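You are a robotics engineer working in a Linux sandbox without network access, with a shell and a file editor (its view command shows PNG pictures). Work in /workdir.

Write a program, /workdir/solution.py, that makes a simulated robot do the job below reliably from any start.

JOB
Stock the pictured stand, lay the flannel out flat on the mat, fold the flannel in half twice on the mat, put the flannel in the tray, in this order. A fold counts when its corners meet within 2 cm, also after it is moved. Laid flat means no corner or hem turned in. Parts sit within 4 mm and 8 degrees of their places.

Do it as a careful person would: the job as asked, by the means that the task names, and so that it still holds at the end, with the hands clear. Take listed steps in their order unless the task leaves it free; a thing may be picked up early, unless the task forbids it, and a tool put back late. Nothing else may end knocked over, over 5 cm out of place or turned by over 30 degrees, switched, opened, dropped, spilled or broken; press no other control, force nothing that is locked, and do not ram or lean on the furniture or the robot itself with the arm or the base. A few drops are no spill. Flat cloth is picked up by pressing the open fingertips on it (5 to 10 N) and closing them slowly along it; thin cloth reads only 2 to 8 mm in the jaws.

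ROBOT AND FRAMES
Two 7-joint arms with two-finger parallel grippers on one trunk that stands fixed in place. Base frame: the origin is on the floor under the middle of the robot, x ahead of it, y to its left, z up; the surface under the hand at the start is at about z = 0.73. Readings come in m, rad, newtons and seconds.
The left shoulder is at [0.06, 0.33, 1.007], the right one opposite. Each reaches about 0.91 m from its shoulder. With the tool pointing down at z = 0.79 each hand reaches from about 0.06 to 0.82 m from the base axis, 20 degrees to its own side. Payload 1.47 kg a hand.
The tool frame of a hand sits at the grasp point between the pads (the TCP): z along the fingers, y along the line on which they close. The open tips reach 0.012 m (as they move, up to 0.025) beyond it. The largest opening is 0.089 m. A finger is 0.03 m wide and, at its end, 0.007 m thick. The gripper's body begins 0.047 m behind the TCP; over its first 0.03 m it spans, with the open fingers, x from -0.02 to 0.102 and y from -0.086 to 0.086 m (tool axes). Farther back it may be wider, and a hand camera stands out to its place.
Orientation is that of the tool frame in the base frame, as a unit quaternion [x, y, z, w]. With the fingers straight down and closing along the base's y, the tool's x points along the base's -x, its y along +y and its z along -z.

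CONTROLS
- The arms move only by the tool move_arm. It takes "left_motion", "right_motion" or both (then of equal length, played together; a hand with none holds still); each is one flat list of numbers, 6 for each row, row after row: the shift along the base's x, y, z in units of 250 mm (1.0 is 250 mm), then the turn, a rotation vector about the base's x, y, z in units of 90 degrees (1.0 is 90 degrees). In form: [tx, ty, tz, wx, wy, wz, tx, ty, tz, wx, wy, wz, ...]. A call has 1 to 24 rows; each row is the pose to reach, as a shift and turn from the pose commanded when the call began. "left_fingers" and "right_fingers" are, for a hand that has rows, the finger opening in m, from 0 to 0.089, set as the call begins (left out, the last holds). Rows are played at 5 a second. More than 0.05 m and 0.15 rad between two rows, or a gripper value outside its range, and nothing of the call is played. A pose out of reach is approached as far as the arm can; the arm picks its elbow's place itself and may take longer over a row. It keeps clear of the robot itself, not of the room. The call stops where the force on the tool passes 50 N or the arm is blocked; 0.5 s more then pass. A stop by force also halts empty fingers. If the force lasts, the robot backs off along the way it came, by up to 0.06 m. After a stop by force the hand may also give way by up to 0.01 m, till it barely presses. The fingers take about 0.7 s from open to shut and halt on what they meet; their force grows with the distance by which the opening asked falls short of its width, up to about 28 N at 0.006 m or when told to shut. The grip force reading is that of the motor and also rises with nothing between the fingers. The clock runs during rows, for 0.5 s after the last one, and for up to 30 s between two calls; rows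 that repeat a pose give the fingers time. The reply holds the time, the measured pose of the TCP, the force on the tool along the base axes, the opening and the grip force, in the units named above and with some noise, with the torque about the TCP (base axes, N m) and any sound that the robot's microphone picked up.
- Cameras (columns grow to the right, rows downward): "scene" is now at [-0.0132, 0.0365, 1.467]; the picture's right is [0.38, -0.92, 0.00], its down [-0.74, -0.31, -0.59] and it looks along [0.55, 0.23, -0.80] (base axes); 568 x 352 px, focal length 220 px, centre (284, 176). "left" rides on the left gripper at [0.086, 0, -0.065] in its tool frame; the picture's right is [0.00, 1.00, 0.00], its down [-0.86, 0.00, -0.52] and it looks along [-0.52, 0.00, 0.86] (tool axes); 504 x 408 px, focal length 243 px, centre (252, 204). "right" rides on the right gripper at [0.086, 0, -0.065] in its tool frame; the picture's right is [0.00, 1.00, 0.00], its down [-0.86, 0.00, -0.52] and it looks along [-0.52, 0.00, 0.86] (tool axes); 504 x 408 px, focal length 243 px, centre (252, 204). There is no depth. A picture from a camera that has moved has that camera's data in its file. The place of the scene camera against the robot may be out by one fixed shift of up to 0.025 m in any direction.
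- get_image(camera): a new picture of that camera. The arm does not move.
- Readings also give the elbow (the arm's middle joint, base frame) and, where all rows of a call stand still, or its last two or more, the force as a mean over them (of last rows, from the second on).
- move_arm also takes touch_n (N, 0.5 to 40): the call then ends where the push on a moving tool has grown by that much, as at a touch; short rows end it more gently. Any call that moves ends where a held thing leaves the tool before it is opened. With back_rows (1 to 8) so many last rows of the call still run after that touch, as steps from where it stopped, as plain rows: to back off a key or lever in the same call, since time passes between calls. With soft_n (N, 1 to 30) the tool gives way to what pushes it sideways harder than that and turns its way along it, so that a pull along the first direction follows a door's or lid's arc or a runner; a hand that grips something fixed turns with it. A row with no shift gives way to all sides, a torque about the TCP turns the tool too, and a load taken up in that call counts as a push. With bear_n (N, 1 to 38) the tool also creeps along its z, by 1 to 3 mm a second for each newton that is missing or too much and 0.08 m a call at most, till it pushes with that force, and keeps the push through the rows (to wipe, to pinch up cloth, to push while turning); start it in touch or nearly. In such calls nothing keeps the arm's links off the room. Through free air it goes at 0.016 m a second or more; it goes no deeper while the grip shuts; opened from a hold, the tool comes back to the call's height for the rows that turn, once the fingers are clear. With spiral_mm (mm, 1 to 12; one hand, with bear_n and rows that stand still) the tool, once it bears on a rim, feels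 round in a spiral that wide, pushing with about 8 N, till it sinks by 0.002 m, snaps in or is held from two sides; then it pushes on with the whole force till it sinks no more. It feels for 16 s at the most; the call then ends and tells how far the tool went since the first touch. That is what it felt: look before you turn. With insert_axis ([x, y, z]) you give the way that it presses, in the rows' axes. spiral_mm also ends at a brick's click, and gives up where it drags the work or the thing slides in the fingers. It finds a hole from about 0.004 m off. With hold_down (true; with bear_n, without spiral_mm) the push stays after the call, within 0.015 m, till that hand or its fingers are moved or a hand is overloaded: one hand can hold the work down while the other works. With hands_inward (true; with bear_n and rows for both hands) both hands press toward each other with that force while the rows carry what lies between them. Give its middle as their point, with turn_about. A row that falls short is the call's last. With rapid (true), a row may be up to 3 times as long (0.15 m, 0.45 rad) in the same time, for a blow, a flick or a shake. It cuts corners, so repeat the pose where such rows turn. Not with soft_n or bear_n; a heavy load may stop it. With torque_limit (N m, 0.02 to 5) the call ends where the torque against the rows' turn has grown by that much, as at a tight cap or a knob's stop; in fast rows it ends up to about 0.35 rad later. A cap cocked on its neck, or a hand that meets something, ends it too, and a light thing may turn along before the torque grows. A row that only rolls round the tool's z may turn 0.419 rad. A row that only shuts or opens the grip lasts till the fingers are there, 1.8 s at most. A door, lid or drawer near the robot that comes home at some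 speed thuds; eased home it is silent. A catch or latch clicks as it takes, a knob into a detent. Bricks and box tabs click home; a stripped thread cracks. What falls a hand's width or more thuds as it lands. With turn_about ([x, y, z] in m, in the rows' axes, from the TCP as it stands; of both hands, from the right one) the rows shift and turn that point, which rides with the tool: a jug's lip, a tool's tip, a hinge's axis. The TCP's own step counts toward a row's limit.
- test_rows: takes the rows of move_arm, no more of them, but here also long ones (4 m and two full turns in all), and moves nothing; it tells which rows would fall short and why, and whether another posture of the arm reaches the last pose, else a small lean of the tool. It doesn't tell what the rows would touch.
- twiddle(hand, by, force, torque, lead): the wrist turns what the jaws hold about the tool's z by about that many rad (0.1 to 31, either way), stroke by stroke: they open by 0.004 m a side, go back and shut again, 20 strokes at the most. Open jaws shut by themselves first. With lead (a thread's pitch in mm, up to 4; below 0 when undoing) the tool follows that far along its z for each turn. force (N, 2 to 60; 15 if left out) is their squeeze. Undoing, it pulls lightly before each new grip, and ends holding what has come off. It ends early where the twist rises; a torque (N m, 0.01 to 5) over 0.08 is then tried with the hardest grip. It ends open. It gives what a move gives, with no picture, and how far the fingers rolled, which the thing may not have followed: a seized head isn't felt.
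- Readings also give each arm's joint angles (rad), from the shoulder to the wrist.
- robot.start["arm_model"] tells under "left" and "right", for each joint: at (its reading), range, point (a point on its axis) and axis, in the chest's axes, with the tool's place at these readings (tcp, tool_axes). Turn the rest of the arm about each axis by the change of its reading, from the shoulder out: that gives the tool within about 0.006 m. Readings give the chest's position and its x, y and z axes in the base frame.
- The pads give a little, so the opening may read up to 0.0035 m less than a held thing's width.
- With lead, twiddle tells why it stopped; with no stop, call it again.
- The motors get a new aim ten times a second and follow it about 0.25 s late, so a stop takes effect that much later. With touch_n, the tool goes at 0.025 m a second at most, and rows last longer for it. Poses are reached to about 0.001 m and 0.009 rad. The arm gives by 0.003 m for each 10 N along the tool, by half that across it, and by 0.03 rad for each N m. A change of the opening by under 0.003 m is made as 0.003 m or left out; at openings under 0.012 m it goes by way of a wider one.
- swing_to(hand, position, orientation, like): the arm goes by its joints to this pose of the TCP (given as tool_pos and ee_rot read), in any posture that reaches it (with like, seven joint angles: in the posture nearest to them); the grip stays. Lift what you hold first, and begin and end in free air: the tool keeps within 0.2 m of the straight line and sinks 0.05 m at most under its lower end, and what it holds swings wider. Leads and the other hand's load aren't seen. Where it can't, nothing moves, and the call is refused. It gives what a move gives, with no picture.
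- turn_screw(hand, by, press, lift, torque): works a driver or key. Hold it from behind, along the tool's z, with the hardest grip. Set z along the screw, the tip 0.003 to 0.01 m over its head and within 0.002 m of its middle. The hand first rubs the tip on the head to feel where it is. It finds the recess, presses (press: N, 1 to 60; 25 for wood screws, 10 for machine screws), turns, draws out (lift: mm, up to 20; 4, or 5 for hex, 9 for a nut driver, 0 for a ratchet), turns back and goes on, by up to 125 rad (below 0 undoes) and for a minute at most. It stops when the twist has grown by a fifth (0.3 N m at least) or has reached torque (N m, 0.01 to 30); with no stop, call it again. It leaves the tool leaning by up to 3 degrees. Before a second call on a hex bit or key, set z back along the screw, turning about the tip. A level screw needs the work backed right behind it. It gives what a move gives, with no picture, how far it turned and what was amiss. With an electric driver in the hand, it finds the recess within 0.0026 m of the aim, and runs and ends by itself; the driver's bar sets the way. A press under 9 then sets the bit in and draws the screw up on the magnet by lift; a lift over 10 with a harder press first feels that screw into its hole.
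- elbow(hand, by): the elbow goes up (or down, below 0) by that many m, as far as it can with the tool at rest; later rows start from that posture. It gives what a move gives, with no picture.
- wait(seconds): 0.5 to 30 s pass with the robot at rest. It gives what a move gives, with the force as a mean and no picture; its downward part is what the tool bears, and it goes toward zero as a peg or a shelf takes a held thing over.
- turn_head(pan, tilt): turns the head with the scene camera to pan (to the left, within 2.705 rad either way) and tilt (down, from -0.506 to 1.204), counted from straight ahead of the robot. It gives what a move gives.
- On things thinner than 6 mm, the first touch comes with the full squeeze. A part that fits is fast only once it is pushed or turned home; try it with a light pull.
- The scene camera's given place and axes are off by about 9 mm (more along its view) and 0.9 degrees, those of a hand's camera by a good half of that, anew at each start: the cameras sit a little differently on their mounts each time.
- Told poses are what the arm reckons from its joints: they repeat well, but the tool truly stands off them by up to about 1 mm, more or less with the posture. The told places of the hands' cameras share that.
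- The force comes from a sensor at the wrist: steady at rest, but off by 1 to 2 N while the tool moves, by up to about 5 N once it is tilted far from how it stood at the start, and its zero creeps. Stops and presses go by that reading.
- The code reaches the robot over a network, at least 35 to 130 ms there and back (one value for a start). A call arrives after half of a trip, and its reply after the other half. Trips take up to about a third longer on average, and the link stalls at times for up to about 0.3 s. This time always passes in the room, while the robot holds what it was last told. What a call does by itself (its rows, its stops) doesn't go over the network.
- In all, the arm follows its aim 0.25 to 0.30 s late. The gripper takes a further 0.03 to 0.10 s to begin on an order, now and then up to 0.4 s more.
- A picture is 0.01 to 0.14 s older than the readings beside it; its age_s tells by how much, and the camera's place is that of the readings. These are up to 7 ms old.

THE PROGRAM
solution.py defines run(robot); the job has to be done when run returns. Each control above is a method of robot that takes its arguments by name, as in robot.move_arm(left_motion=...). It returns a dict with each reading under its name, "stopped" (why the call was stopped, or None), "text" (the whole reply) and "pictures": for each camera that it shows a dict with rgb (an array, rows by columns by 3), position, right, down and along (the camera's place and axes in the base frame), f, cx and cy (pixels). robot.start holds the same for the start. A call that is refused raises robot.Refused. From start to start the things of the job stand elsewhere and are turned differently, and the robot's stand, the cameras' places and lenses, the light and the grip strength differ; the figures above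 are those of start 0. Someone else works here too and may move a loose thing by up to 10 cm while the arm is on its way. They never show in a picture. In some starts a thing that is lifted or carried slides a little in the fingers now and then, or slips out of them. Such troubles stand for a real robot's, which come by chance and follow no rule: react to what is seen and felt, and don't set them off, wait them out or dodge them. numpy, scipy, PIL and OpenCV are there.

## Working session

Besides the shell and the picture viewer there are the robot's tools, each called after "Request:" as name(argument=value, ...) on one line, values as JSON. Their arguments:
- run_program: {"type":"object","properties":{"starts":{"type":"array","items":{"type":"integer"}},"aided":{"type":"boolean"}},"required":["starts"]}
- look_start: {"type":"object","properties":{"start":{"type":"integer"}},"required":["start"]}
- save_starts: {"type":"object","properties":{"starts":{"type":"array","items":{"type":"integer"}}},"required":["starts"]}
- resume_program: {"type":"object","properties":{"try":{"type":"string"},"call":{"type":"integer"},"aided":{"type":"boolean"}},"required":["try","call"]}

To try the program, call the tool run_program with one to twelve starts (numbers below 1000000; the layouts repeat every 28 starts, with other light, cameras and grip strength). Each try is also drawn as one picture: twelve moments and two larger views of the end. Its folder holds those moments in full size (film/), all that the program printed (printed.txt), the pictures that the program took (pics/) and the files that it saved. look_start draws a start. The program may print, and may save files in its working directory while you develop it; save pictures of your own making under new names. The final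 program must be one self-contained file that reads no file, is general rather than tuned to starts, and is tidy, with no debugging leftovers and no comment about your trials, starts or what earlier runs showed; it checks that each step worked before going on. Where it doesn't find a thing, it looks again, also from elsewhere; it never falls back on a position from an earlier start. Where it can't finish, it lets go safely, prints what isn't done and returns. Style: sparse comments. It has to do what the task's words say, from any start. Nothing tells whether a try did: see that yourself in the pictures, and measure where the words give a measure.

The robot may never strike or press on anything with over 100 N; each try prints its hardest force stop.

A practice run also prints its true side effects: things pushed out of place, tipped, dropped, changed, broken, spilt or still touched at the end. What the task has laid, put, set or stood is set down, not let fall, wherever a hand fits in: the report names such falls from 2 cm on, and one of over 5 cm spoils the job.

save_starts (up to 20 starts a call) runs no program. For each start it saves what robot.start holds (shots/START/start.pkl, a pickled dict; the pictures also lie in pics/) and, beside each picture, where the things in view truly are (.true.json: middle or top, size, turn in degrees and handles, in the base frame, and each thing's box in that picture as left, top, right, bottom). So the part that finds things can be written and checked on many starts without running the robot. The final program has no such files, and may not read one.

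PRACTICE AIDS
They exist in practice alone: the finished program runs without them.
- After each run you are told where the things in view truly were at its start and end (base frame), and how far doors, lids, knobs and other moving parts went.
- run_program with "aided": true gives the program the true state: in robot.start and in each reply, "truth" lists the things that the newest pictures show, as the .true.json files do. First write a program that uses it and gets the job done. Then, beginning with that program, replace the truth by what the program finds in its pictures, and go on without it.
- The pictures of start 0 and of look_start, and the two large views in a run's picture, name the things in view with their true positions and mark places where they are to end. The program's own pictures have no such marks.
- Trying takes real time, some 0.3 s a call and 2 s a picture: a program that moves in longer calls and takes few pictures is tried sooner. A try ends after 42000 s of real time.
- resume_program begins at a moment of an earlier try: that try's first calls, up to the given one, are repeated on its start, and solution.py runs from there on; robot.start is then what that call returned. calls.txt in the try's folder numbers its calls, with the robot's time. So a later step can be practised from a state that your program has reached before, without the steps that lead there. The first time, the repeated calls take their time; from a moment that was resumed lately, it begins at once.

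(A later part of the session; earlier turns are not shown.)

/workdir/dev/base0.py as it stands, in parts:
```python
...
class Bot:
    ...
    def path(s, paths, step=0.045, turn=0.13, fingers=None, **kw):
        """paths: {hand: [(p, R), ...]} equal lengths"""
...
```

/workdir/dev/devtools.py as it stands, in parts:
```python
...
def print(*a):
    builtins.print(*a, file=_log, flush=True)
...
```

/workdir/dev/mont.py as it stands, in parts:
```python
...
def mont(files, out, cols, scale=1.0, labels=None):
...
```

Request:
run_program(starts=[1,4,7,10,13,15,22,27], aided=true)

```text
start 1: the program ran to its end; ended at 66 s after 44 calls; force stops 0; side effects: none; picture: runs/008_start1/film.png
truly, at the start (base frame, m): polishing stand middle [0.599, 0.567, 0.751], turned 71.0 degrees; wax tin middle [0.383, 0.609, 0.756], turned 141.0 degrees; buffing block middle [0.365, 0.518, 0.759], turned -33.0 degrees; rouge bar middle [0.282, 0.482, 0.767], turned 13.0 degrees; wax tin lid middle [0.297, 0.602, 0.745], turned -105.0 degrees; flannel middle [0.48, 0.206, 0.754], its own corners [[0.367, 0.249, 0.739], [0.41, 0.187, 0.731], [0.529, 0.117, 0.736], [0.544, 0.308, 0.732]], 19% lying open; mat top [0.45, 0.195, 0.73], turned -90.0 degrees; cloth tray top [0.414, -0.075, 0.734], turned -67.0 degrees; tray middle [0.414, -0.075, 0.741], turned -67.0 degrees; polishing board middle [0.428, 0.519, 0.735], turned -95.0 degrees
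truly, at the end (base frame, m): polishing stand middle [0.599, 0.567, 0.751], turned 71.0 degrees; wax tin middle [0.383, 0.609, 0.756], turned 141.0 degrees; buffing block middle [0.365, 0.518, 0.759], turned -33.0 degrees; rouge bar middle [0.282, 0.482, 0.767], turned 13.0 degrees; wax tin lid middle [0.297, 0.602, 0.745], turned -105.0 degrees; flannel middle [0.48, 0.206, 0.754], its own corners [[0.367, 0.249, 0.739], [0.41, 0.187, 0.731], [0.529, 0.117, 0.736], [0.544, 0.308, 0.732]], 19% lying open; mat top [0.45, 0.195, 0.73], turned -90.0 degrees; cloth tray top [0.414, -0.075, 0.734], turned -67.0 degrees; polishing board middle [0.428, 0.519, 0.735], turned -95.0 degrees; tray middle [0.414, -0.075, 0.741], turned -67.0 degrees

start 4: the program ran to its end; ended at 63 s after 44 calls; force stops 0; side effects: none; picture: runs/008_start4/film.png
truly, at the start (base frame, m): polishing stand middle [0.652, 0.614, 0.75], turned -10.0 degrees; wax tin middle [0.503, 0.516, 0.756], turned 178.0 degrees; buffing block middle [0.394, 0.469, 0.754], turned 103.0 degrees; rouge bar middle [0.299, 0.497, 0.757], turned 88.0 degrees; wax tin lid middle [0.302, 0.628, 0.743], turned -114.0 degrees; flannel middle [0.486, 0.227, 0.749], its own corners [[0.355, 0.249, 0.731], [0.403, 0.198, 0.731], [0.561, 0.151, 0.731], [0.536, 0.344, 0.732]], 27% lying open; mat top [0.5, 0.245, 0.73], turned -90.0 degrees; cloth tray top [0.496, -0.039, 0.734], turned -96.0 degrees; tray middle [0.496, -0.039, 0.741], turned -96.0 degrees; polishing board middle [0.476, 0.595, 0.735], turned -89.0 degrees
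truly, at the end (base frame, m): wax tin middle [0.503, 0.516, 0.756], turned 178.0 degrees; buffing block middle [0.394, 0.469, 0.754], turned 103.0 degrees; rouge bar middle [0.299, 0.497, 0.757], turned 88.0 degrees; wax tin lid middle [0.302, 0.628, 0.743], turned -114.0 degrees; flannel middle [0.486, 0.227, 0.749], its own corners [[0.355, 0.249, 0.731], [0.403, 0.198, 0.731], [0.561, 0.151, 0.731], [0.536, 0.344, 0.732]], 27% lying open; cloth tray top [0.496, -0.039, 0.734], turned -96.0 degrees; polishing board middle [0.476, 0.595, 0.735], turned -89.0 degrees; tray middle [0.496, -0.039, 0.741], turned -96.0 degrees

start 7: the program ran to its end; ended at 65 s after 44 calls; force stops 0; side effects: none; picture: runs/008_start7/film.png
truly, at the start (base frame, m): polishing stand middle [0.51, 0.739, 0.751], turned 68.0 degrees; wax tin middle [0.3, 0.522, 0.753], turned -128.0 degrees; buffing block middle [0.368, 0.649, 0.759], turned 68.0 degrees; rouge bar middle [0.317, 0.787, 0.741], turned -180.0 degrees; wax tin lid middle [0.258, 0.658, 0.745], turned -88.0 degrees; flannel middle [0.499, 0.251, 0.748], its own corners [[0.364, 0.293, 0.731], [0.414, 0.239, 0.731], [0.568, 0.157, 0.731], [0.56, 0.377, 0.731]], 32% lying open; mat top [0.45, 0.295, 0.73], turned -90.0 degrees; cloth tray top [0.398, -0.06, 0.734], turned -72.0 degrees; polishing board middle [0.425, 0.64, 0.735], turned -90.0 degrees; tray middle [0.398, -0.06, 0.741], turned -72.0 degrees
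truly, at the end (base frame, m): polishing stand middle [0.51, 0.739, 0.751], turned 68.0 degrees; wax tin middle [0.3, 0.522, 0.753], turned -128.0 degrees; buffing block middle [0.368, 0.649, 0.759], turned 68.0 degrees; rouge bar middle [0.317, 0.787, 0.741], turned -180.0 degrees; wax tin lid middle [0.258, 0.658, 0.745], turned -88.0 degrees; flannel middle [0.499, 0.251, 0.748], its own corners [[0.364, 0.293, 0.731], [0.414, 0.239, 0.731], [0.568, 0.157, 0.731], [0.56, 0.377, 0.731]], 32% lying open; mat top [0.45, 0.295, 0.73], turned -90.0 degrees; cloth tray top [0.398, -0.06, 0.734], turned -72.0 degrees; polishing board middle [0.425, 0.64, 0.735], turned -90.0 degrees; tray middle [0.398, -0.06, 0.741], turned -72.0 degrees

start 10: the program ran to its end; ended at 63 s after 44 calls; force stops 0; side effects: none; picture: runs/008_start10/film.png
truly, at the start (base frame, m): polishing stand middle [0.65, 0.664, 0.751], turned -51.0 degrees; wax tin middle [0.44, 0.584, 0.756], turned 99.0 degrees; buffing block middle [0.335, 0.614, 0.759], turned 164.0 degrees; rouge bar middle [0.5, 0.61, 0.767], turned 114.0 degrees; wax tin lid middle [0.339, 0.526, 0.741], turned 52.0 degrees; flannel middle [0.563, 0.304, 0.749], its own corners [[0.439, 0.368, 0.746], [0.483, 0.309, 0.731], [0.604, 0.194, 0.731], [0.647, 0.417, 0.731]], 30% lying open; mat top [0.5, 0.295, 0.73], turned -90.0 degrees; cloth tray top [0.469, -0.051, 0.734], turned -75.0 degrees; tray middle [0.469, -0.051, 0.741], turned -75.0 degrees; polishing board middle [0.487, 0.654, 0.735], turned -85.0 degrees
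truly, at the end (base frame, m): polishing stand middle [0.65, 0.664, 0.751], turned -51.0 degrees; wax tin middle [0.44, 0.584, 0.756], turned 99.0 degrees; buffing block middle [0.335, 0.614, 0.759], turned 164.0 degrees; rouge bar middle [0.5, 0.61, 0.767], turned 114.0 degrees; wax tin lid middle [0.339, 0.526, 0.741], turned 52.0 degrees; flannel middle [0.563, 0.304, 0.749], its own corners [[0.439, 0.368, 0.746], [0.483, 0.309, 0.731], [0.604, 0.194, 0.731], [0.647, 0.417, 0.731]], 30% lying open; cloth tray top [0.469, -0.051, 0.734], turned -75.0 degrees; polishing board middle [0.487, 0.654, 0.735], turned -85.0 degrees; tray middle [0.469, -0.051, 0.741], turned -75.0 degrees

start 13: the program ran to its end; ended at 63 s after 44 calls; force stops 0; side effects: none; picture: runs/008_start13/film.png
truly, at the start (base frame, m): polishing stand middle [0.549, 0.441, 0.751], turned 107.0 degrees; wax tin middle [0.515, 0.638, 0.753], turned -19.0 degrees; buffing block middle [0.243, 0.655, 0.754], turned 135.0 degrees; rouge bar middle [0.374, 0.539, 0.767], turned 128.0 degrees; wax tin lid middle [0.396, 0.458, 0.745], turned -48.0 degrees; flannel middle [0.498, 0.21, 0.749], its own corners [[0.378, 0.275, 0.745], [0.407, 0.194, 0.731], [0.537, 0.125, 0.731], [0.553, 0.316, 0.731]], 26% lying open; mat top [0.45, 0.195, 0.73], turned -90.0 degrees; cloth tray top [0.4, -0.178, 0.734], turned -92.0 degrees; polishing board middle [0.422, 0.534, 0.735], turned -97.0 degrees; tray middle [0.4, -0.178, 0.741], turned -92.0 degrees; leaflet middle [0.716, 0.101, 0.863], turned -95.0 degrees
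truly, at the end (base frame, m): polishing stand middle [0.549, 0.441, 0.751], turned 107.0 degrees; wax tin middle [0.515, 0.638, 0.753], turned -19.0 degrees; buffing block middle [0.243, 0.655, 0.754], turned 135.0 degrees; rouge bar middle [0.374, 0.539, 0.767], turned 128.0 degrees; wax tin lid middle [0.396, 0.458, 0.745], turned -48.0 degrees; flannel middle [0.498, 0.21, 0.749], its own corners [[0.378, 0.275, 0.745], [0.407, 0.194, 0.731], [0.537, 0.125, 0.731], [0.553, 0.316, 0.731]], 26% lying open; mat top [0.45, 0.195, 0.73], turned -90.0 degrees; cloth tray top [0.4, -0.178, 0.734], turned -92.0 degrees; polishing board middle [0.422, 0.534, 0.735], turned -97.0 degrees; tray middle [0.4, -0.178, 0.741], turned -92.0 degrees

start 15: the program ran to its end; ended at 62 s after 44 calls; force stops 0; side effects: none; picture: runs/008_start15/film.png
truly, at the start (base frame, m): polishing stand middle [0.6, 0.54, 0.751], turned 39.0 degrees; wax tin middle [0.442, 0.63, 0.756], turned -46.0 degrees; buffing block middle [0.331, 0.449, 0.755], turned 58.0 degrees; rouge bar middle [0.363, 0.568, 0.767], turned 170.0 degrees; wax tin lid middle [0.422, 0.529, 0.745], turned -180.0 degrees; flannel middle [0.496, 0.233, 0.753], its own corners [[0.376, 0.248, 0.744], [0.426, 0.195, 0.731], [0.583, 0.183, 0.731], [0.514, 0.351, 0.731]], 19% lying open; mat top [0.45, 0.195, 0.73], turned -90.0 degrees; cloth tray top [0.368, -0.178, 0.734], turned -97.0 degrees; polishing board middle [0.437, 0.55, 0.735], turned -105.0 degrees; tray middle [0.368, -0.178, 0.741], turned -97.0 degrees
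truly, at the end (base frame, m): polishing stand middle [0.6, 0.54, 0.751], turned 39.0 degrees; wax tin middle [0.442, 0.63, 0.756], turned -46.0 degrees; buffing block middle [0.331, 0.449, 0.755], turned 58.0 degrees; rouge bar middle [0.363, 0.568, 0.767], turned 170.0 degrees; wax tin lid middle [0.422, 0.529, 0.745], turned -180.0 degrees; flannel middle [0.496, 0.233, 0.753], its own corners [[0.376, 0.248, 0.744], [0.426, 0.195, 0.731], [0.583, 0.183, 0.731], [0.514, 0.351, 0.731]], 19% lying open; mat top [0.45, 0.195, 0.73], turned -90.0 degrees; cloth tray top [0.368, -0.178, 0.734], turned -97.0 degrees; polishing board middle [0.437, 0.55, 0.735], turned -105.0 degrees; tray middle [0.368, -0.178, 0.741], turned -97.0 degrees

start 22: the program ran to its end; ended at 65 s after 44 calls; force stops 0; side effects: none; picture: runs/008_start22/film.png
truly, at the start (base frame, m): polishing stand middle [0.606, 0.518, 0.751], turned -134.0 degrees; wax tin middle [0.446, 0.54, 0.754], turned -86.0 degrees; buffing block middle [0.292, 0.39, 0.755], turned -77.0 degrees; rouge bar middle [0.435, 0.456, 0.767], turned -171.0 degrees; wax tin lid middle [0.317, 0.488, 0.745], turned 132.0 degrees; flannel middle [0.44, 0.084, 0.749], its own corners [[0.307, 0.129, 0.734], [0.361, 0.061, 0.733], [0.498, 0.001, 0.731], [0.481, 0.194, 0.731]], 27% lying open; mat top [0.45, 0.145, 0.73], turned -90.0 degrees; cloth tray top [0.42, -0.125, 0.734], turned -101.0 degrees; leaflet middle [0.73, 0.031, 0.863], turned -97.0 degrees; tray middle [0.42, -0.125, 0.741], turned -101.0 degrees; polishing board middle [0.468, 0.429, 0.735], turned -81.0 degrees
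truly, at the end (base frame, m): polishing stand middle [0.606, 0.518, 0.751], turned -134.0 degrees; wax tin middle [0.446, 0.54, 0.754], turned -86.0 degrees; buffing block middle [0.292, 0.39, 0.755], turned -77.0 degrees; rouge bar middle [0.435, 0.456, 0.767], turned -171.0 degrees; wax tin lid middle [0.317, 0.488, 0.745], turned 132.0 degrees; flannel middle [0.44, 0.084, 0.749], its own corners [[0.307, 0.129, 0.734], [0.361, 0.061, 0.733], [0.498, 0.001, 0.731], [0.481, 0.194, 0.731]], 27% lying open; mat top [0.45, 0.145, 0.73], turned -90.0 degrees; cloth tray top [0.42, -0.125, 0.734], turned -101.0 degrees; polishing board middle [0.468, 0.429, 0.735], turned -81.0 degrees; tray middle [0.42, -0.125, 0.741], turned -101.0 degrees

start 27: the program ran to its end; ended at 64 s after 44 calls; force stops 0; side effects: none; picture: runs/008_start27/film.png
truly, at the start (base frame, m): polishing stand middle [0.437, 0.444, 0.751], turned -91.0 degrees; wax tin middle [0.244, 0.567, 0.752], turned 116.0 degrees; buffing block middle [0.259, 0.472, 0.759], turned 176.0 degrees; rouge bar middle [0.315, 0.452, 0.767], turned 91.0 degrees; wax tin lid middle [0.59, 0.551, 0.745], turned 24.0 degrees; flannel middle [0.46, 0.222, 0.75], its own corners [[0.332, 0.216, 0.731], [0.394, 0.187, 0.731], [0.548, 0.163, 0.731], [0.477, 0.353, 0.731]], 24% lying open; cloth tray top [0.38, -0.036, 0.734], turned -88.0 degrees; tray middle [0.38, -0.036, 0.741], turned -88.0 degrees; leaflet middle [0.706, 0.125, 0.863], turned -75.0 degrees
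truly, at the end (base frame, m): polishing stand middle [0.437, 0.444, 0.751], turned -91.0 degrees; wax tin middle [0.244, 0.567, 0.752], turned 116.0 degrees; buffing block middle [0.259, 0.472, 0.759], turned 176.0 degrees; rouge bar middle [0.315, 0.452, 0.767], turned 91.0 degrees; flannel middle [0.46, 0.222, 0.75], its own corners [[0.332, 0.216, 0.731], [0.394, 0.187, 0.731], [0.548, 0.163, 0.731], [0.477, 0.353, 0.731]], 24% lying open; mat top [0.45, 0.195, 0.73], turned -90.0 degrees; cloth tray top [0.38, -0.036, 0.734], turned -88.0 degrees; polishing board middle [0.42, 0.523, 0.735], turned -99.0 degrees; tray middle [0.38, -0.036, 0.741], turned -88.0 degrees
```

```bash
cd /workdir; cat runs/008_start1/log.txt; grep -h '!!' runs/008*/log.txt | cut -c1-220; grep -E "move_arm|test_rows" runs/008_start1/trace.txt | head -12 | cut -c1-330
```

```text
[0.4642 0.5756 1.0529] [0.413  0.0725 1.065 ] 0.699879663873528 0.5608034278419153 0.12299508367069967 0.08858923800946295
True
[0.4541 0.5813 1.045 ] [ 0.4216 -0.1059  1.0167] 2.177661277337113 1.707612407705465 0.15585906805907246 0.21325624258333825
True
[0.4453 0.5711 1.025 ] [ 0.3752 -0.0446  0.995 ] 2.530994747629313 2.654124988557927 0.17793222408778164 0.2191174671308901
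True
[0.46   0.5336 1.0039] [ 0.4241 -0.0051  1.0339] 1.2736553985201118 1.2108051333892762 0.2008104377477875 0.15305113351061922
True
!! 22 ['run'] ['left hand out of reach, approached as far as the arm can: row 3 (row 3: joint 1 at its end (1 is at the shoulder); short by 0.002 m and 0.087 rad)']
!! 24 ['run'] ['left hand out of reach, approached as far as the arm can: row 2 (row 2: joint 1 at its end (1 is at the shoulder); short by 0.004 m and 0.087 rad)']
1 can_play<run test_rows  ['every row is in reach']
2 run move_arm t=2.0 {'left_fingers': 0.089, 'right_fingers': 0.089} | l [0.4646, 0.5756, 1.053] F[0.18, 0.34, -0.13] g0.0887/0.2 J[-0.7, 0.1, 0.2, 1.7, -0.1, 1.5, 2.4] | r [0.4129, 0.0722, 1.0649] F[0.09, 0.25, -0.18] g0.0887/0.1 J[0.6, 0.2, 0.3, 1.5, -0.1, 1.4, -2.5] 
5 can_play<run test_rows  ['every row is in reach']
6 run move_arm t=6.1 {'left_fingers': 0.089, 'right_fingers': 0.089} | l [0.4547, 0.5808, 1.0451] F[-0.04, 0.16, 0.14] g0.0887/0.0 J[-0.7, -0.0, 0.1, 1.9, 0.0, 1.3, 0.9] | r [0.4219, -0.1066, 1.0166] F[0.28, 0.07, -0.09] g0.0887/0.2 J[0.4, -0.2, 0.1, 2.1, 0.1, 1.2, -1.4] 
9 can_play<run test_rows  ['every row is in reach']
10 run move_arm t=10.1 {'left_fingers': 0.089, 'right_fingers': 0.089} | l [0.4452, 0.571, 1.0255] F[0.18, -0.08, 0.14] g0.0887/0.1 J[-0.7, -0.1, 0.1, 2.0, 0.0, 1.3, -0.5] | r [0.375, -0.0454, 0.9946] F[0.09, 0.03, 0.02] g0.0887/0.0 J[0.3, -0.2, 0.4, 2.1, 0.1, 1.2, 0.3] 
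13 can_play<run test_rows  ['every row is in reach']
14 run move_arm t=14.3 {'left_fingers': 0.089, 'right_fingers': 0.089} | l [0.46, 0.5335, 1.0038] F[0.13, 0.13, 0.05] g0.0887/0.0 J[-0.5, -0.1, 0.1, 2.1, -0.1, 1.2, -1.8] | r [0.4239, -0.0052, 1.034] F[0.37, 0.13, -0.16] g0.0887/0.0 J[0.3, 0.0, 0.4, 1.9, 0.1, 1.3, 1.8] 
17 run move_arm t=20.1 {} | l [0.4318, 0.1898, 1.0825] F[0.6, 0.5, 0.2] g0.0887/0.1 J[-0.8, -0.5, 1.1, 1.9, 0.2, 1.5, 1.6] | r [0.3047, -0.2402, 1.0007] F[0.0, 0.0, -0.1] g0.0887/0.1 J[0.5, -0.8, -0.1, 2.6, -0.1, 1.3, -1.0] 
18 run move_arm t=21.3 {} | l [0.43, 0.1742, 1.0861] F[0.36, 0.08, 0.13] g0.0887/0.0 J[-0.9, -0.5, 1.1, 1.9, 0.2, 1.6, 1.7] | r [0.2999, -0.25, 0.9996] F[0.23, 0.1, -0.15] g0.0887/0.0 J[0.6, -0.8, -0.2, 2.6, -0.1, 1.4, -1.1] 
20 run move_arm t=25.4 {} | l [0.6069, 0.5646, 0.8743] F[0.38, -0.02, -0.02] g0.0887/0.0 J[-1.1, 0.6, 0.9, 1.7, -0.5, 1.0, 2.8] 
22 run move_arm t=29.2 {} | l [0.5988, 0.5589, 0.874] F[0.33, 0.14, -0.48] g0.0887/0.1 J[-1.2, 0.8, 1.1, 1.6, -0.7, 1.2, 1.5] 
```

```bash
cd /workdir && ls -la . src dev runs | head -80 && cat src/10_core.py
```

```text
.:
total 56
drwxr-xr-x  9 agent agent  4096 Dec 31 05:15 .
drwxr-xr-x 22 root  root   4096 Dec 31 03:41 ..
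drwxr-xr-x  2 agent agent  4096 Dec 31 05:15 dev
drwxr-xr-x  2 agent agent  4096 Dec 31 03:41 pics
drwxr-xr-x 31 agent agent  4096 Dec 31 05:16 runs
drwxr-xr-x 30 agent agent  4096 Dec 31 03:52 shots
-rw-r--r--  1 agent agent 14287 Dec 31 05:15 solution.py
drwxr-xr-x  2 agent agent  4096 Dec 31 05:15 src
drwxr-xr-x  3 agent agent  4096 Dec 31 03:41 start0
drwxr-xr-x  2 agent agent  4096 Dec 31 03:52 view

dev:
total 40
drwxr-xr-x 2 agent agent 4096 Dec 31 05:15 .
drwxr-xr-x 9 agent agent 4096 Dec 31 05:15 ..
-rw-r--r-- 1 agent agent 4384 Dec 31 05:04 base0.py
-rwxr-xr-x 1 agent agent  264 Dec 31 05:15 build.sh
-rw-r--r-- 1 agent agent 2676 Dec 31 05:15 devtools.py
-rw-r--r-- 1 agent agent 2066 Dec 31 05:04 exp_cloth.py
-rw-r--r-- 1 agent agent 1286 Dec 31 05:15 exp_survey.py
-rw-r--r-- 1 agent agent  767 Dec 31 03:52 mont.py
-rw-r--r-- 1 agent agent 1163 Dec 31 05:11 ortho.py

runs:
total 124
drwxr-xr-x 31 agent agent 4096 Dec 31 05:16 .
drwxr-xr-x  9 agent agent 4096 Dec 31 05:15 ..
drwxr-xr-x  4 agent agent 4096 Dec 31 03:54 003_start3
drwxr-xr-x  4 agent agent 4096 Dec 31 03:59 004_start3
drwxr-xr-x  4 agent agent 4096 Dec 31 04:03 005_start17
drwxr-xr-x  4 agent agent 4096 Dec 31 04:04 005_start2
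drwxr-xr-x  4 agent agent 4096 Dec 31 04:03 005_start20
drwxr-xr-x  4 agent agent 4096 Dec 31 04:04 005_start3
drwxr-xr-x  4 agent agent 4096 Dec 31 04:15 006_start114
drwxr-xr-x  4 agent agent 4096 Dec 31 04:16 006_start142
drwxr-xr-x  4 agent agent 4096 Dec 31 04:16 006_start2
drwxr-xr-x  4 agent agent 4096 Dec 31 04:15 006_start30
drwxr-xr-x  4 agent agent 4096 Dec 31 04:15 006_start58
drwxr-xr-x  4 agent agent 4096 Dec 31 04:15 006_start86
drwxr-xr-x  4 agent agent 4096 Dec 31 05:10 007_start104
drwxr-xr-x  4 agent agent 4096 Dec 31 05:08 007_start132
drwxr-xr-x  4 agent agent 4096 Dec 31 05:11 007_start160
drwxr-xr-x  4 agent agent 4096 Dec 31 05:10 007_start17
drwxr-xr-x  4 agent agent 4096 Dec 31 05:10 007_start3
drwxr-xr-x  4 agent agent 4096 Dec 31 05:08 007_start31
drwxr-xr-x  4 agent agent 4096 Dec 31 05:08 007_start45
drwxr-xr-x  4 agent agent 4096 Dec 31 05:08 007_start59
drwxr-xr-x  4 agent agent 4096 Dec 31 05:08 007_start73
drwxr-xr-x  4 agent agent 4096 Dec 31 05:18 008_start1
drwxr-xr-x  4 agent agent 4096 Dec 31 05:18 008_start10
drwxr-xr-x  4 agent agent 4096 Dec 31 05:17 008_start13
drwxr-xr-x  4 agent agent 4096 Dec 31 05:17 008_start15
drwxr-xr-x  4 agent agent 4096 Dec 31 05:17 008_start22
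drwxr-xr-x  4 agent agent 4096 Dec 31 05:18 008_start27
drwxr-xr-x  4 agent agent 4096 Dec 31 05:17 008_start4
drwxr-xr-x  4 agent agent 4096 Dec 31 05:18 008_start7

src:
total 20
drwxr-xr-x 2 agent agent 4096 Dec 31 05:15 .
drwxr-xr-x 9 agent agent 4096 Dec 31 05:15 ..
-rw-r--r-- 1 agent agent 7759 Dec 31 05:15 10_core.py
-rw-r--r-- 1 agent agent 2566 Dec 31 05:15 20_view.py
"""Stocks the polishing stand, then spreads the flannel, folds it twice and lays it in the tray."""
import itertools
from collections import namedtuple

import cv2
import numpy as np
from scipy import ndimage
from scipy.optimize import least_squares
from scipy.spatial.transform import Rotation as Rot

PI = np.pi
UP = np.array([0.0, 0.0, 1.0])
TABLE = 0.73
OPEN = 0.089
HANDS = ("left", "right")
SHOULDER = {"left": np.array([0.06, 0.33, 1.007]), "right": np.array([0.06, -0.33, 1.007])}
CAMERA_MOUNT = np.array([0.086, 0.0, -0.065])
POINTING_DOWN = Rot.from_quat([0, 1, 0, 0])


class Trouble(Exception):
    """A step could not be done."""


def vec(*parts):
    return np.hstack(parts).astype(float)


def norm(v):
    return np.linalg.norm(v, axis=-1)


def unit(v):
    return np.asarray(v, float) / max(np.linalg.norm(v), 1e-9)


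def heading(angle):
    return np.array([np.cos(angle), np.sin(angle)])


def angle_of(v):
    return np.arctan2(v[1], v[0])


def left_of(v):
    return np.array([-v[1], v[0]])


def wrap(angle, about=0.0, period=2 * PI):
    return (angle - about + period / 2) % period - period / 2 + about


def tip_reach(gap):
    """How far the fingertips stand beyond the TCP; they swing on an arc."""
    return float(np.interp(gap, [0, 0.02, 0.035, 0.05, 0.07, OPEN], [0.0255, 0.0257, 0.025, 0.0235, 0.019, 0.012]))


# ---------------------------------------------------------------- poses and motion

class Pose:
    """A tool pose: place, yaw (not wrapped) and lean (the level way in which the fingers point, in rad)."""

    def __init__(self, p, yaw, lean=(0.0, 0.0)):
        self.p, self.yaw, self.lean = np.array(p, float), float(yaw), np.array(lean, float)

    @staticmethod
    def of(p, rot, near_yaw):
        z = rot.apply(UP)
        lean = unit(z[:2]) * np.arctan2(norm(z[:2]), -z[2])
        x = (Pose.tilt(lean).inv() * rot).apply([1, 0, 0])
        return Pose(p, wrap(angle_of(-x), near_yaw), lean)

    @staticmethod
    def tilt(lean):
        return Rot.from_rotvec([lean[1], -lean[0], 0.0])

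    @staticmethod
    def by_point(place, yaw, lean=(0.0, 0.0), point=(0.0, 0.0, 0.0255)):
        """The pose that brings a point of the tool (the shut fingertips, if none is named) to a place."""
        pose = Pose(place, yaw, lean)
        return pose.moved(-pose.rot.apply(point))

    @property
    def rot(self):
        return Pose.tilt(self.lean) * Rot.from_rotvec(self.yaw * UP) * POINTING_DOWN

    def point(self, local):
        return self.p + self.rot.apply(local)

    def moved(self, shift):
        return Pose(self.p + shift, self.yaw, self.lean)

    def at_height(self, z):
        return Pose(vec(self.p[:2], z), self.yaw, self.lean)

    def toward(self, other, share):
        return Pose(self.p + share * (other.p - self.p), self.yaw + share * (other.yaw - self.yaw),
                    self.lean + share * (other.lean - self.lean))


def azimuth(hand, p):
    return angle_of(np.asarray(p)[:2] - SHOULDER[hand][:2])


def wrist_slack(hand, pose):
    """How far the last joint is from its end stop, in rad; the stop is where the camera faces the shoulder."""
    turn = pose.yaw - azimuth(hand, pose.point([0, 0, -0.25]))
    return min(-0.09 - turn, turn + 6.19)


def reach_slack(hand, pose):
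    """How much farther the arm could stretch, in m."""
    axis = pose.rot.apply(UP)
    flange = pose.p - 0.247 * axis - SHOULDER[hand]
    across = flange - axis * (flange @ axis)
    return 0.64 - norm(flange - 0.076 * unit(across))


class Rig:
    """The robot, with the poses last commanded and the corrections of the hand cameras' mounts."""

    def __init__(self, robot):
        self.robot, self.now = robot, robot.start
        self.aim = {hand: self.pose(hand) for hand in HANDS}
        self.mount = {hand: np.zeros(6) for hand in HANDS}

    def pose(self, hand):
        p, wrist = np.array(self.now[hand + "_tool_pos"]), self.now[hand + "_joint angles"][6]
        near_yaw = azimuth(hand, p) - PI + (wrist if hand == "left" else -wrist)
        return Pose.of(p, Rot.from_quat(self.now[hand + "_ee_rot"]), near_yaw)

    def force(self, hand):
        return np.array(self.now.get(hand + "_mean force", self.now[hand + "_wrist_force"]))

    def gap(self, hand):
        return self.now[hand + "_finger_gap"]

    def heard(self, sound):
        return any(sound in line for line in self.now["text"].lower().splitlines())

    def rows(self, hand, poses):
        start = self.aim[hand]
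        back = start.rot.inv()
        return [float(x) for q in poses for x in vec((q.p - start.p) / 0.25, (q.rot * back).as_rotvec() / (PI / 2))]

    def play(self, tracks, fingers=None, **options):
        """Plays a pose a row for each hand. Returns whether all rows ran to their end."""
        count = len(next(iter(tracks.values())))
        for first in range(0, count, 24):
            part = {hand: track[first:first + 24] for hand, track in tracks.items()}
            call = {hand + "_motion": self.rows(hand, poses) for hand, poses in part.items()}
            if fingers is not None and first == 0:
                call.update({hand + "_fingers": float(np.clip(fingers, 0, OPEN)) for hand in part})
            self.now = self.robot.move_arm(**call, **options)
            whole = not self.now["stopped"] and "out of reach" not in self.now["text"]
            for hand, poses in part.items():
                self.aim[hand] = poses[-1] if whole and not options else self.pose(hand)
            if not whole:
                return False
        return True

    def tracks(self, routes, step, rest):
        """Cuts routes (waypoints for each hand, None to stay) into rows of at most step metres."""
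        tracks = {hand: [self.aim[hand]] for hand in routes}
        for goals in zip(*routes.values()):
            legs = [(track[-1], goal or track[-1]) for track, goal in zip(tracks.values(), goals)]
            size = max(max(norm(b.p - a.p) / step, (abs(b.yaw - a.yaw) + norm(b.lean - a.lean)) / 0.125) for a, b in legs)
            count = max(1, int(np.ceil(size)))
            for track, (a, b) in zip(tracks.values(), legs):
                track += [a.toward(b, (k + 1) / count) for k in range(count)]
        return {hand: track[1:] + track[-1:] * rest for hand, track in tracks.items()}

    def move(self, routes, step=0.04, fingers=None, rest=0, **options):
        return self.play(self.tracks(routes, step, rest), fingers, **options)

    def go(self, hand, *route, **options):
        return self.move({hand: route}, **options)

    def stay(self, hands, rows=1, fingers=None, **options):
        hands = [hands] if isinstance(hands, str) else hands
        return self.play({hand: [self.aim[hand]] * rows for hand in hands}, fingers, **options)

    def can_play(self, routes):
        """Asks the robot whether the arms could follow these routes."""
        tracks = self.tracks(routes, 0.2, 0)
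        count = len(next(iter(tracks.values())))
        picks = np.unique(np.linspace(0, count - 1, min(count, 24)).round().astype(int))
        reply = self.robot.test_rows(**{hand + "_motion": self.rows(hand, [track[k] for k in picks])
                                        for hand, track in tracks.items()})
        return "short" not in reply["text"]

    def look(self, hand):
        picture = self.robot.get_image(camera=hand)["pictures"][hand]
        return View(picture, self.mount[hand])


def viewpoint(target, height, yaw, slant=0.0):
    """The pose whose camera is height above the target and sees it clear of the fingers, slant off the plumb line."""
    ahead = heading(yaw)
    eye = vec(np.asarray(target)[:2] - ahead * height * np.tan(slant), TABLE + height)
    return Pose.by_point(eye, yaw, ahead * (slant - 0.3), CAMERA_MOUNT)
```

```bash
cd /workdir && cat src/20_view.py dev/build.sh dev/devtools.py dev/exp_survey.py dev/mont.py dev/ortho.py; ls runs/008_start1
```

```text
# ---------------------------------------------------------------- pictures

class View:
    """A picture with its camera; mount corrects the told camera (shift and turn in its own axes)."""

    def __init__(self, picture, mount=np.zeros(6)):
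        self.picture, self.rgb = picture, picture["rgb"]
        told = np.column_stack([picture["right"], picture["down"], picture["along"]])
        self.eye = picture["position"] + told @ mount[:3]
        self.axes = told @ Rot.from_rotvec(mount[3:]).as_matrix()
        self.f, self.centre = picture["f"], np.array([picture["cx"], picture["cy"]]) - 0.5

    def project(self, points):
        local = (np.asarray(points) - self.eye) @ self.axes
        return self.centre + self.f * local[..., :2] / np.maximum(local[..., 2:], 1e-3)

    def rays(self, pixels):
        flat = (np.asarray(pixels, float) - self.centre) / self.f
        return np.concatenate([flat, np.ones(flat.shape[:-1] + (1,))], -1) @ self.axes.T

    def on_plane(self, pixels, z):
        rays = self.rays(pixels)
        return self.eye + rays * (z - self.eye[2]) / np.minimum(rays[..., 2:], -1e-3)

    def free(self):
        """The pixels that the hand's own open fingers never cover."""
        rows, cols = np.indices(self.rgb.shape[:2])
        x, y = np.abs(cols - self.centre[0]) / self.f, (rows - self.centre[1]) / self.f
        return (y < 0.1) | ((x < 0.3) & (y < 0.65))


class Plan:
    """A square grid on a level plane, onto which pictures are drawn as seen from above."""

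    def __init__(self, middle, size, cell, z=TABLE):
        self.count, self.cell, self.z = int(size / cell), cell, z
        self.corner = np.asarray(middle)[:2] + size / 2

    def place(self, pixels):
        return self.corner - np.asarray(pixels, float)[..., ::-1] * self.cell

    def pixel(self, places):
        return (self.corner - np.asarray(places)[..., :2])[..., ::-1] / self.cell

    def places(self):
        return self.place(np.indices((self.count, self.count))[::-1].transpose(1, 2, 0))

    def draw(self, view, image):
        basis = np.array([[0, -self.cell, self.corner[0]], [-self.cell, 0, self.corner[1]], [0, 0, self.z]])
        basis[:, 2] -= view.eye
        lens = np.array([[view.f, 0, view.centre[0]], [0, view.f, view.centre[1]], [0, 0, 1]])
        return cv2.warpPerspective(image, lens @ view.axes.T @ basis, (self.count, self.count),
                                   flags=cv2.INTER_LINEAR | cv2.WARP_INVERSE_MAP)

    def seen(self, view):
        return self.draw(view, view.free().astype(np.float32)) > 0.99


#!/bin/bash
# build.sh            -> final program;  build.sh exp.py -> dev program
cd /workdir
if [ -z "$1" ]; then cat src/*.py > solution.py; else cat src/*.py dev/devtools.py "$@" > solution.py; fi
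python3 -c "import ast;ast.parse(open('solution.py').read())"
# ---- development only
import builtins, os, pickle, time
np.set_printoptions(precision=4, suppress=True, linewidth=200)
START = int(os.getcwd().split('start')[-1].split('_')[0]) if 'start' in os.getcwd() else 0
_log = open('log.txt', 'w') if 'runs' in os.getcwd() else None
def print(*a):
    builtins.print(*a, file=_log, flush=True)
TRUTH = {}
class Spy:
    """Logs calls and saves pictures."""
    STD = ('tool_pos', 'ee_rot', 'wrist_force', 'moment', 'finger_gap', 'finger_force', 'joint angles', 'elbow:', 'mean force', 'joints allow', 'chest', 'head pan', 'stops so far')
    def __init__(s, robot):
        s.r = robot; s.start = robot.start; s.Refused = robot.Refused; s.n = 0; s.last = robot.start; s.calls = open('trace.txt', 'w')
        TRUTH.update({t['name']: t for t in robot.start.get('truth', [])})
    def __getattr__(s, name):
        def call(**k):
            import sys
            f = sys._getframe(1); chain = []
            while f and len(chain) < 6:
                if f.f_code.co_name not in ('play', 'move', 'go', 'stay', 'look', '<module>', '<dictcomp>', '<listcomp>'): chain.append(f.f_code.co_name)
                if f.f_code.co_name == 'run': break
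                f = f.f_back
            r = getattr(s.r, name)(**k); s.n += 1
            TRUTH.update({t['name']: t for t in r.get('truth', [])})
            extra = [l for l in r['text'].split('\n') if not l.startswith('t:') and not any(x in l[:32] for x in s.STD) and l != 'taken']
            if name == 'get_image':
                p = r['pictures'][k['camera']]
                pickle.dump({**p, 'truth': {t['name']: t for t in r.get('truth', [])}, 'state': {a: b for a, b in s.last.items() if a not in ('pictures', 'truth', 'text')}, 'by': chain}, open('p%03d_%s_%s.pkl' % (s.n, k['camera'], chain[0]), 'wb'))
                line = k['camera']
            elif 't' in r:
                s.last = r
                line = 't=%.1f ' % r['t'] + str({a: b for a, b in k.items() if 'motion' not in a})
                for h in HANDS:
                    if h + '_motion' in k or k.get('hand') == h:
                        line += ' | %s %s F%s g%s/%s J%s' % (h[0], r[h + '_tool_pos'], r.get(h + '_mean force', r[h + '_wrist_force']), r[h + '_finger_gap'], r[h + '_finger_force'], np.round(r[h + '_joint angles'], 1).tolist())
            else: line = ''
            s.calls.write('%d %s %s %s %s\n' % (s.n, '<'.join(chain[:3]), name, line, extra or '')); s.calls.flush()
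            if name != 'test_rows' and any(('out of reach' in l or 'passed its limit' in l or 'blocked' in l) for l in extra): print('!!', s.n, chain[:2], str(extra)[:200])
            return r
        return call

def run(robot):
    rig = Rig(Spy(robot))
    L = [viewpoint((0.45, 0.58), 0.40, -0.3, 0.15), viewpoint((0.45, 0.55), 0.38, -1.7, 0.3), viewpoint((0.42, 0.57), 0.36, -3.1, 0.3), viewpoint((0.45, 0.58), 0.33, -4.5, 0.4)]
    R = [viewpoint((0.45, 0.08), 0.40, 0.2, 0.3), viewpoint((0.42, -0.10), 0.36, -1.3, 0.2), viewpoint((0.36, -0.05), 0.33, -2.8, 0.3), viewpoint((0.40, 0.05), 0.36, -4.3, 0.4)]
    for l, r in zip(L, R):
        print(l.p, r.p, wrist_slack('left', l), wrist_slack('right', r), reach_slack('left', l), reach_slack('right', r))
        print(rig.can_play({'left': [l], 'right': [r]}))
        rig.move({'left': [l], 'right': [r]}, fingers=OPEN, rest=2)
        rig.look('left'); rig.look('right')
    rig.move({'left': [viewpoint((0.43, 0.22), 0.44, -PI / 2, 0.05)], 'right': [Pose([0.3, -0.25, 1.0], -PI / 2)]}, rest=2)
    rig.look('left')
    for name, z in (('polishing stand', 0.2), ('wax tin', 0.18), ('wax tin lid', 0.17), ('buffing block', 0.18), ('rouge bar', 0.2)):
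        c = np.array(TRUTH[name]['centre']); az = azimuth('left', c)
        for yaw in (az - 0.7, az - 2.0):
            v = viewpoint(c, z, yaw, 0.4)
            rig.go('left', v.at_height(max(v.p[2], 0.9)), v, rest=2)
            rig.look('left')
        rig.go('left', v.at_height(0.9))
import sys
from PIL import Image, ImageDraw
def mont(files, out, cols, scale=1.0, labels=None):
    ims=[Image.open(f).convert('RGB') if isinstance(f,str) else f for f in files]
    ims=[i.resize((int(i.width*scale),int(i.height*scale)),Image.LANCZOS) for i in ims]
    w=max(i.width for i in ims);h=max(i.height for i in ims)
    rows=(len(ims)+cols-1)//cols
    M=Image.new('RGB',(w*cols,h*rows))
    d=ImageDraw.Draw(M)
    for k,i in enumerate(ims):
        M.paste(i,((k%cols)*w,(k//cols)*h))
        l=labels[k] if labels else (files[k][-28:] if isinstance(files[k],str) else '')
        d.text(((k%cols)*w+3,(k//cols)*h+3),str(l),fill=(255,255,0))
    M.save(out)
if __name__=='__main__':
    mont(sys.argv[4:],sys.argv[1],int(sys.argv[2]),float(sys.argv[3]))
import numpy as np, cv2, pickle, glob, sys
from PIL import Image, ImageDraw
sys.path.insert(0,'/workdir/dev')
from mont import mont
def ortho(p, c=(0.43,0.22), n=340, res=0.0016, z=0.731, corners=None):
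    g=(np.arange(n)-n/2)*res
    X=c[0]-g[:,None]+0*g[None,:];Y=c[1]-g[None,:]+0*g[:,None]
    P=np.stack([X,Y,0*X+z],-1)-p['position']
    w=P@p['along'];u=p['cx']+p['f']*(P@p['right'])/w;v=p['cy']+p['f']*(P@p['down'])/w
    im=Image.fromarray(cv2.remap(p['rgb'],u.astype('f'),v.astype('f'),cv2.INTER_LINEAR));d=ImageDraw.Draw(im)
    t=p.get('truth',{}).get('flannel')
    if t:
        for k,q in enumerate(np.array(t['own_corners'])):
            q=p['position']+(q-p['position'])*(z-p['position'][2])/(q[2]-p['position'][2])
            x=n/2-(q[1]-c[1])/res;y=n/2-(q[0]-c[0])/res
            d.ellipse([x-2,y-2,x+2,y+2],outline=(255,255,0));d.text((x+4,y),str(k),fill=(255,255,0))
        d.text((3,n-12),str(t['lies_open']),fill=(255,255,0))
    return im
if __name__=='__main__':
    fs=sys.argv[3:]
    mont([ortho(pickle.load(open(f,'rb'))) for f in fs],'/workdir/view/a.png',int(sys.argv[1]),float(sys.argv[2]),[f.split('/',1)[1][:-4] for f in fs])
calls.txt
film
film.png
log.txt
p003_left_run.pkl
p004_right_run.pkl
p007_left_run.pkl
p008_right_run.pkl
p011_left_run.pkl
p012_right_run.pkl
p015_left_run.pkl
p016_right_run.pkl
p019_left_run.pkl
p021_left_run.pkl
p023_left_run.pkl
p026_left_run.pkl
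p028_left_run.pkl
p031_left_run.pkl
p033_left_run.pkl
p036_left_run.pkl
p038_left_run.pkl
p041_left_run.pkl
p043_left_run.pkl
pics
printed.txt
solution.py
trace.txt
```

```bash
cd /workdir && cat > dev/pm.py <<'E'
import sys,pickle
from PIL import Image
sys.path.insert(0,'/workdir/dev')
from mont import mont
fs=sys.argv[3:]
mont([Image.fromarray(pickle.load(open(f,'rb'))['rgb']) for f in fs],'/workdir/view/a.png',int(sys.argv[1]),float(sys.argv[2]),[f.split('/',1)[1][:-4] for f in fs])
E
python3 dev/pm.py 3 1.0 runs/008_start1/p00* runs/008_start1/p01*; python3 -c "
import pickle
p=pickle.load(open('runs/008_start1/p003_left_run.pkl','rb'))
for k,v in p['truth'].items(): print(k,v)
print(p['state'].keys()); print({k:v for k,v in p.items() if k not in('rgb','truth','state')})"
```

```text
polishing stand {'name': 'polishing stand', 'centre': [0.599, 0.567, 0.751], 'size': [0.19, 0.08, 0.022], 'yaw': 71.0, 'tilt': 9, 'foot_top_z': [0.73, 0.772]}
wax tin {'name': 'wax tin', 'centre': [0.383, 0.609, 0.756], 'size': [0.052, 0.052, 0.032], 'yaw': 141.0, 'tilt': 0, 'foot_top_z': [0.74, 0.772]}
buffing block {'name': 'buffing block', 'centre': [0.365, 0.518, 0.759], 'size': [0.034, 0.05, 0.038], 'yaw': -33.0, 'tilt': 0, 'foot_top_z': [0.74, 0.778]}
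rouge bar {'name': 'rouge bar', 'centre': [0.282, 0.482, 0.767], 'size': [0.022, 0.022, 0.055], 'yaw': 13.0, 'tilt': 0, 'foot_top_z': [0.74, 0.795]}
wax tin lid {'name': 'wax tin lid', 'centre': [0.297, 0.602, 0.745], 'size': [0.055, 0.054, 0.011], 'yaw': -105.0, 'tilt': 0, 'foot_top_z': [0.74, 0.751]}
flannel {'name': 'flannel', 'centre': [0.48, 0.206, 0.754], 'corners': [[0.367, 0.249, 0.739], [0.464, 0.133, 0.751], [0.529, 0.117, 0.736], [0.555, 0.305, 0.743]], 'top_z': 0.803, 'own_corners': [[0.367, 0.249, 0.739], [0.41, 0.187, 0.731], [0.529, 0.117, 0.736], [0.544, 0.308, 0.732]], 'lies_open': 0.19}
mat {'name': 'mat', 'top': [0.45, 0.195, 0.73], 'size': [0.44, 0.41], 'yaw': -90.0}
cloth tray {'name': 'cloth tray', 'top': [0.414, -0.075, 0.734], 'size': [0.229, 0.229], 'yaw': -67.0}
polishing board {'name': 'polishing board', 'centre': [0.428, 0.519, 0.735], 'size': [0.21, 0.33, 0.01], 'yaw': -95.0, 'tilt': 0, 'foot_top_z': [0.73, 0.74]}
tray {'name': 'tray', 'centre': [0.414, -0.075, 0.741], 'size': [0.235, 0.235, 0.022], 'yaw': -67.0, 'tilt': 0, 'foot_top_z': [0.73, 0.752]}
dict_keys(['stopped', 't', 'left_tool_pos', 'left_ee_rot', 'left_wrist_force', 'left_mean force', 'left_moment', 'left_finger_gap', 'left_finger_force', 'left_joint angles', 'left_elbow', 'right_tool_pos', 'right_ee_rot', 'right_wrist_force', 'right_mean force', 'right_moment', 'right_finger_gap', 'right_finger_force', 'right_joint angles', 'right_elbow', "left joints allow a turn about the tool's z of", "right joints allow a turn about the tool's z of", 'chest position', 'chest axes', 'head pan, tilt'])
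{'position': array([0.3929, 0.5987, 1.1302]), 'right': array([ 0.2994,  0.9541, -0.0043]), 'down': array([ 0.8806, -0.2747,  0.386 ]), 'along': array([ 0.3671, -0.1194, -0.9225]), 'f': 243.3, 'cx': 252.0, 'cy': 204.0, 'age_s': 0.028, 'by': ['run']}
```

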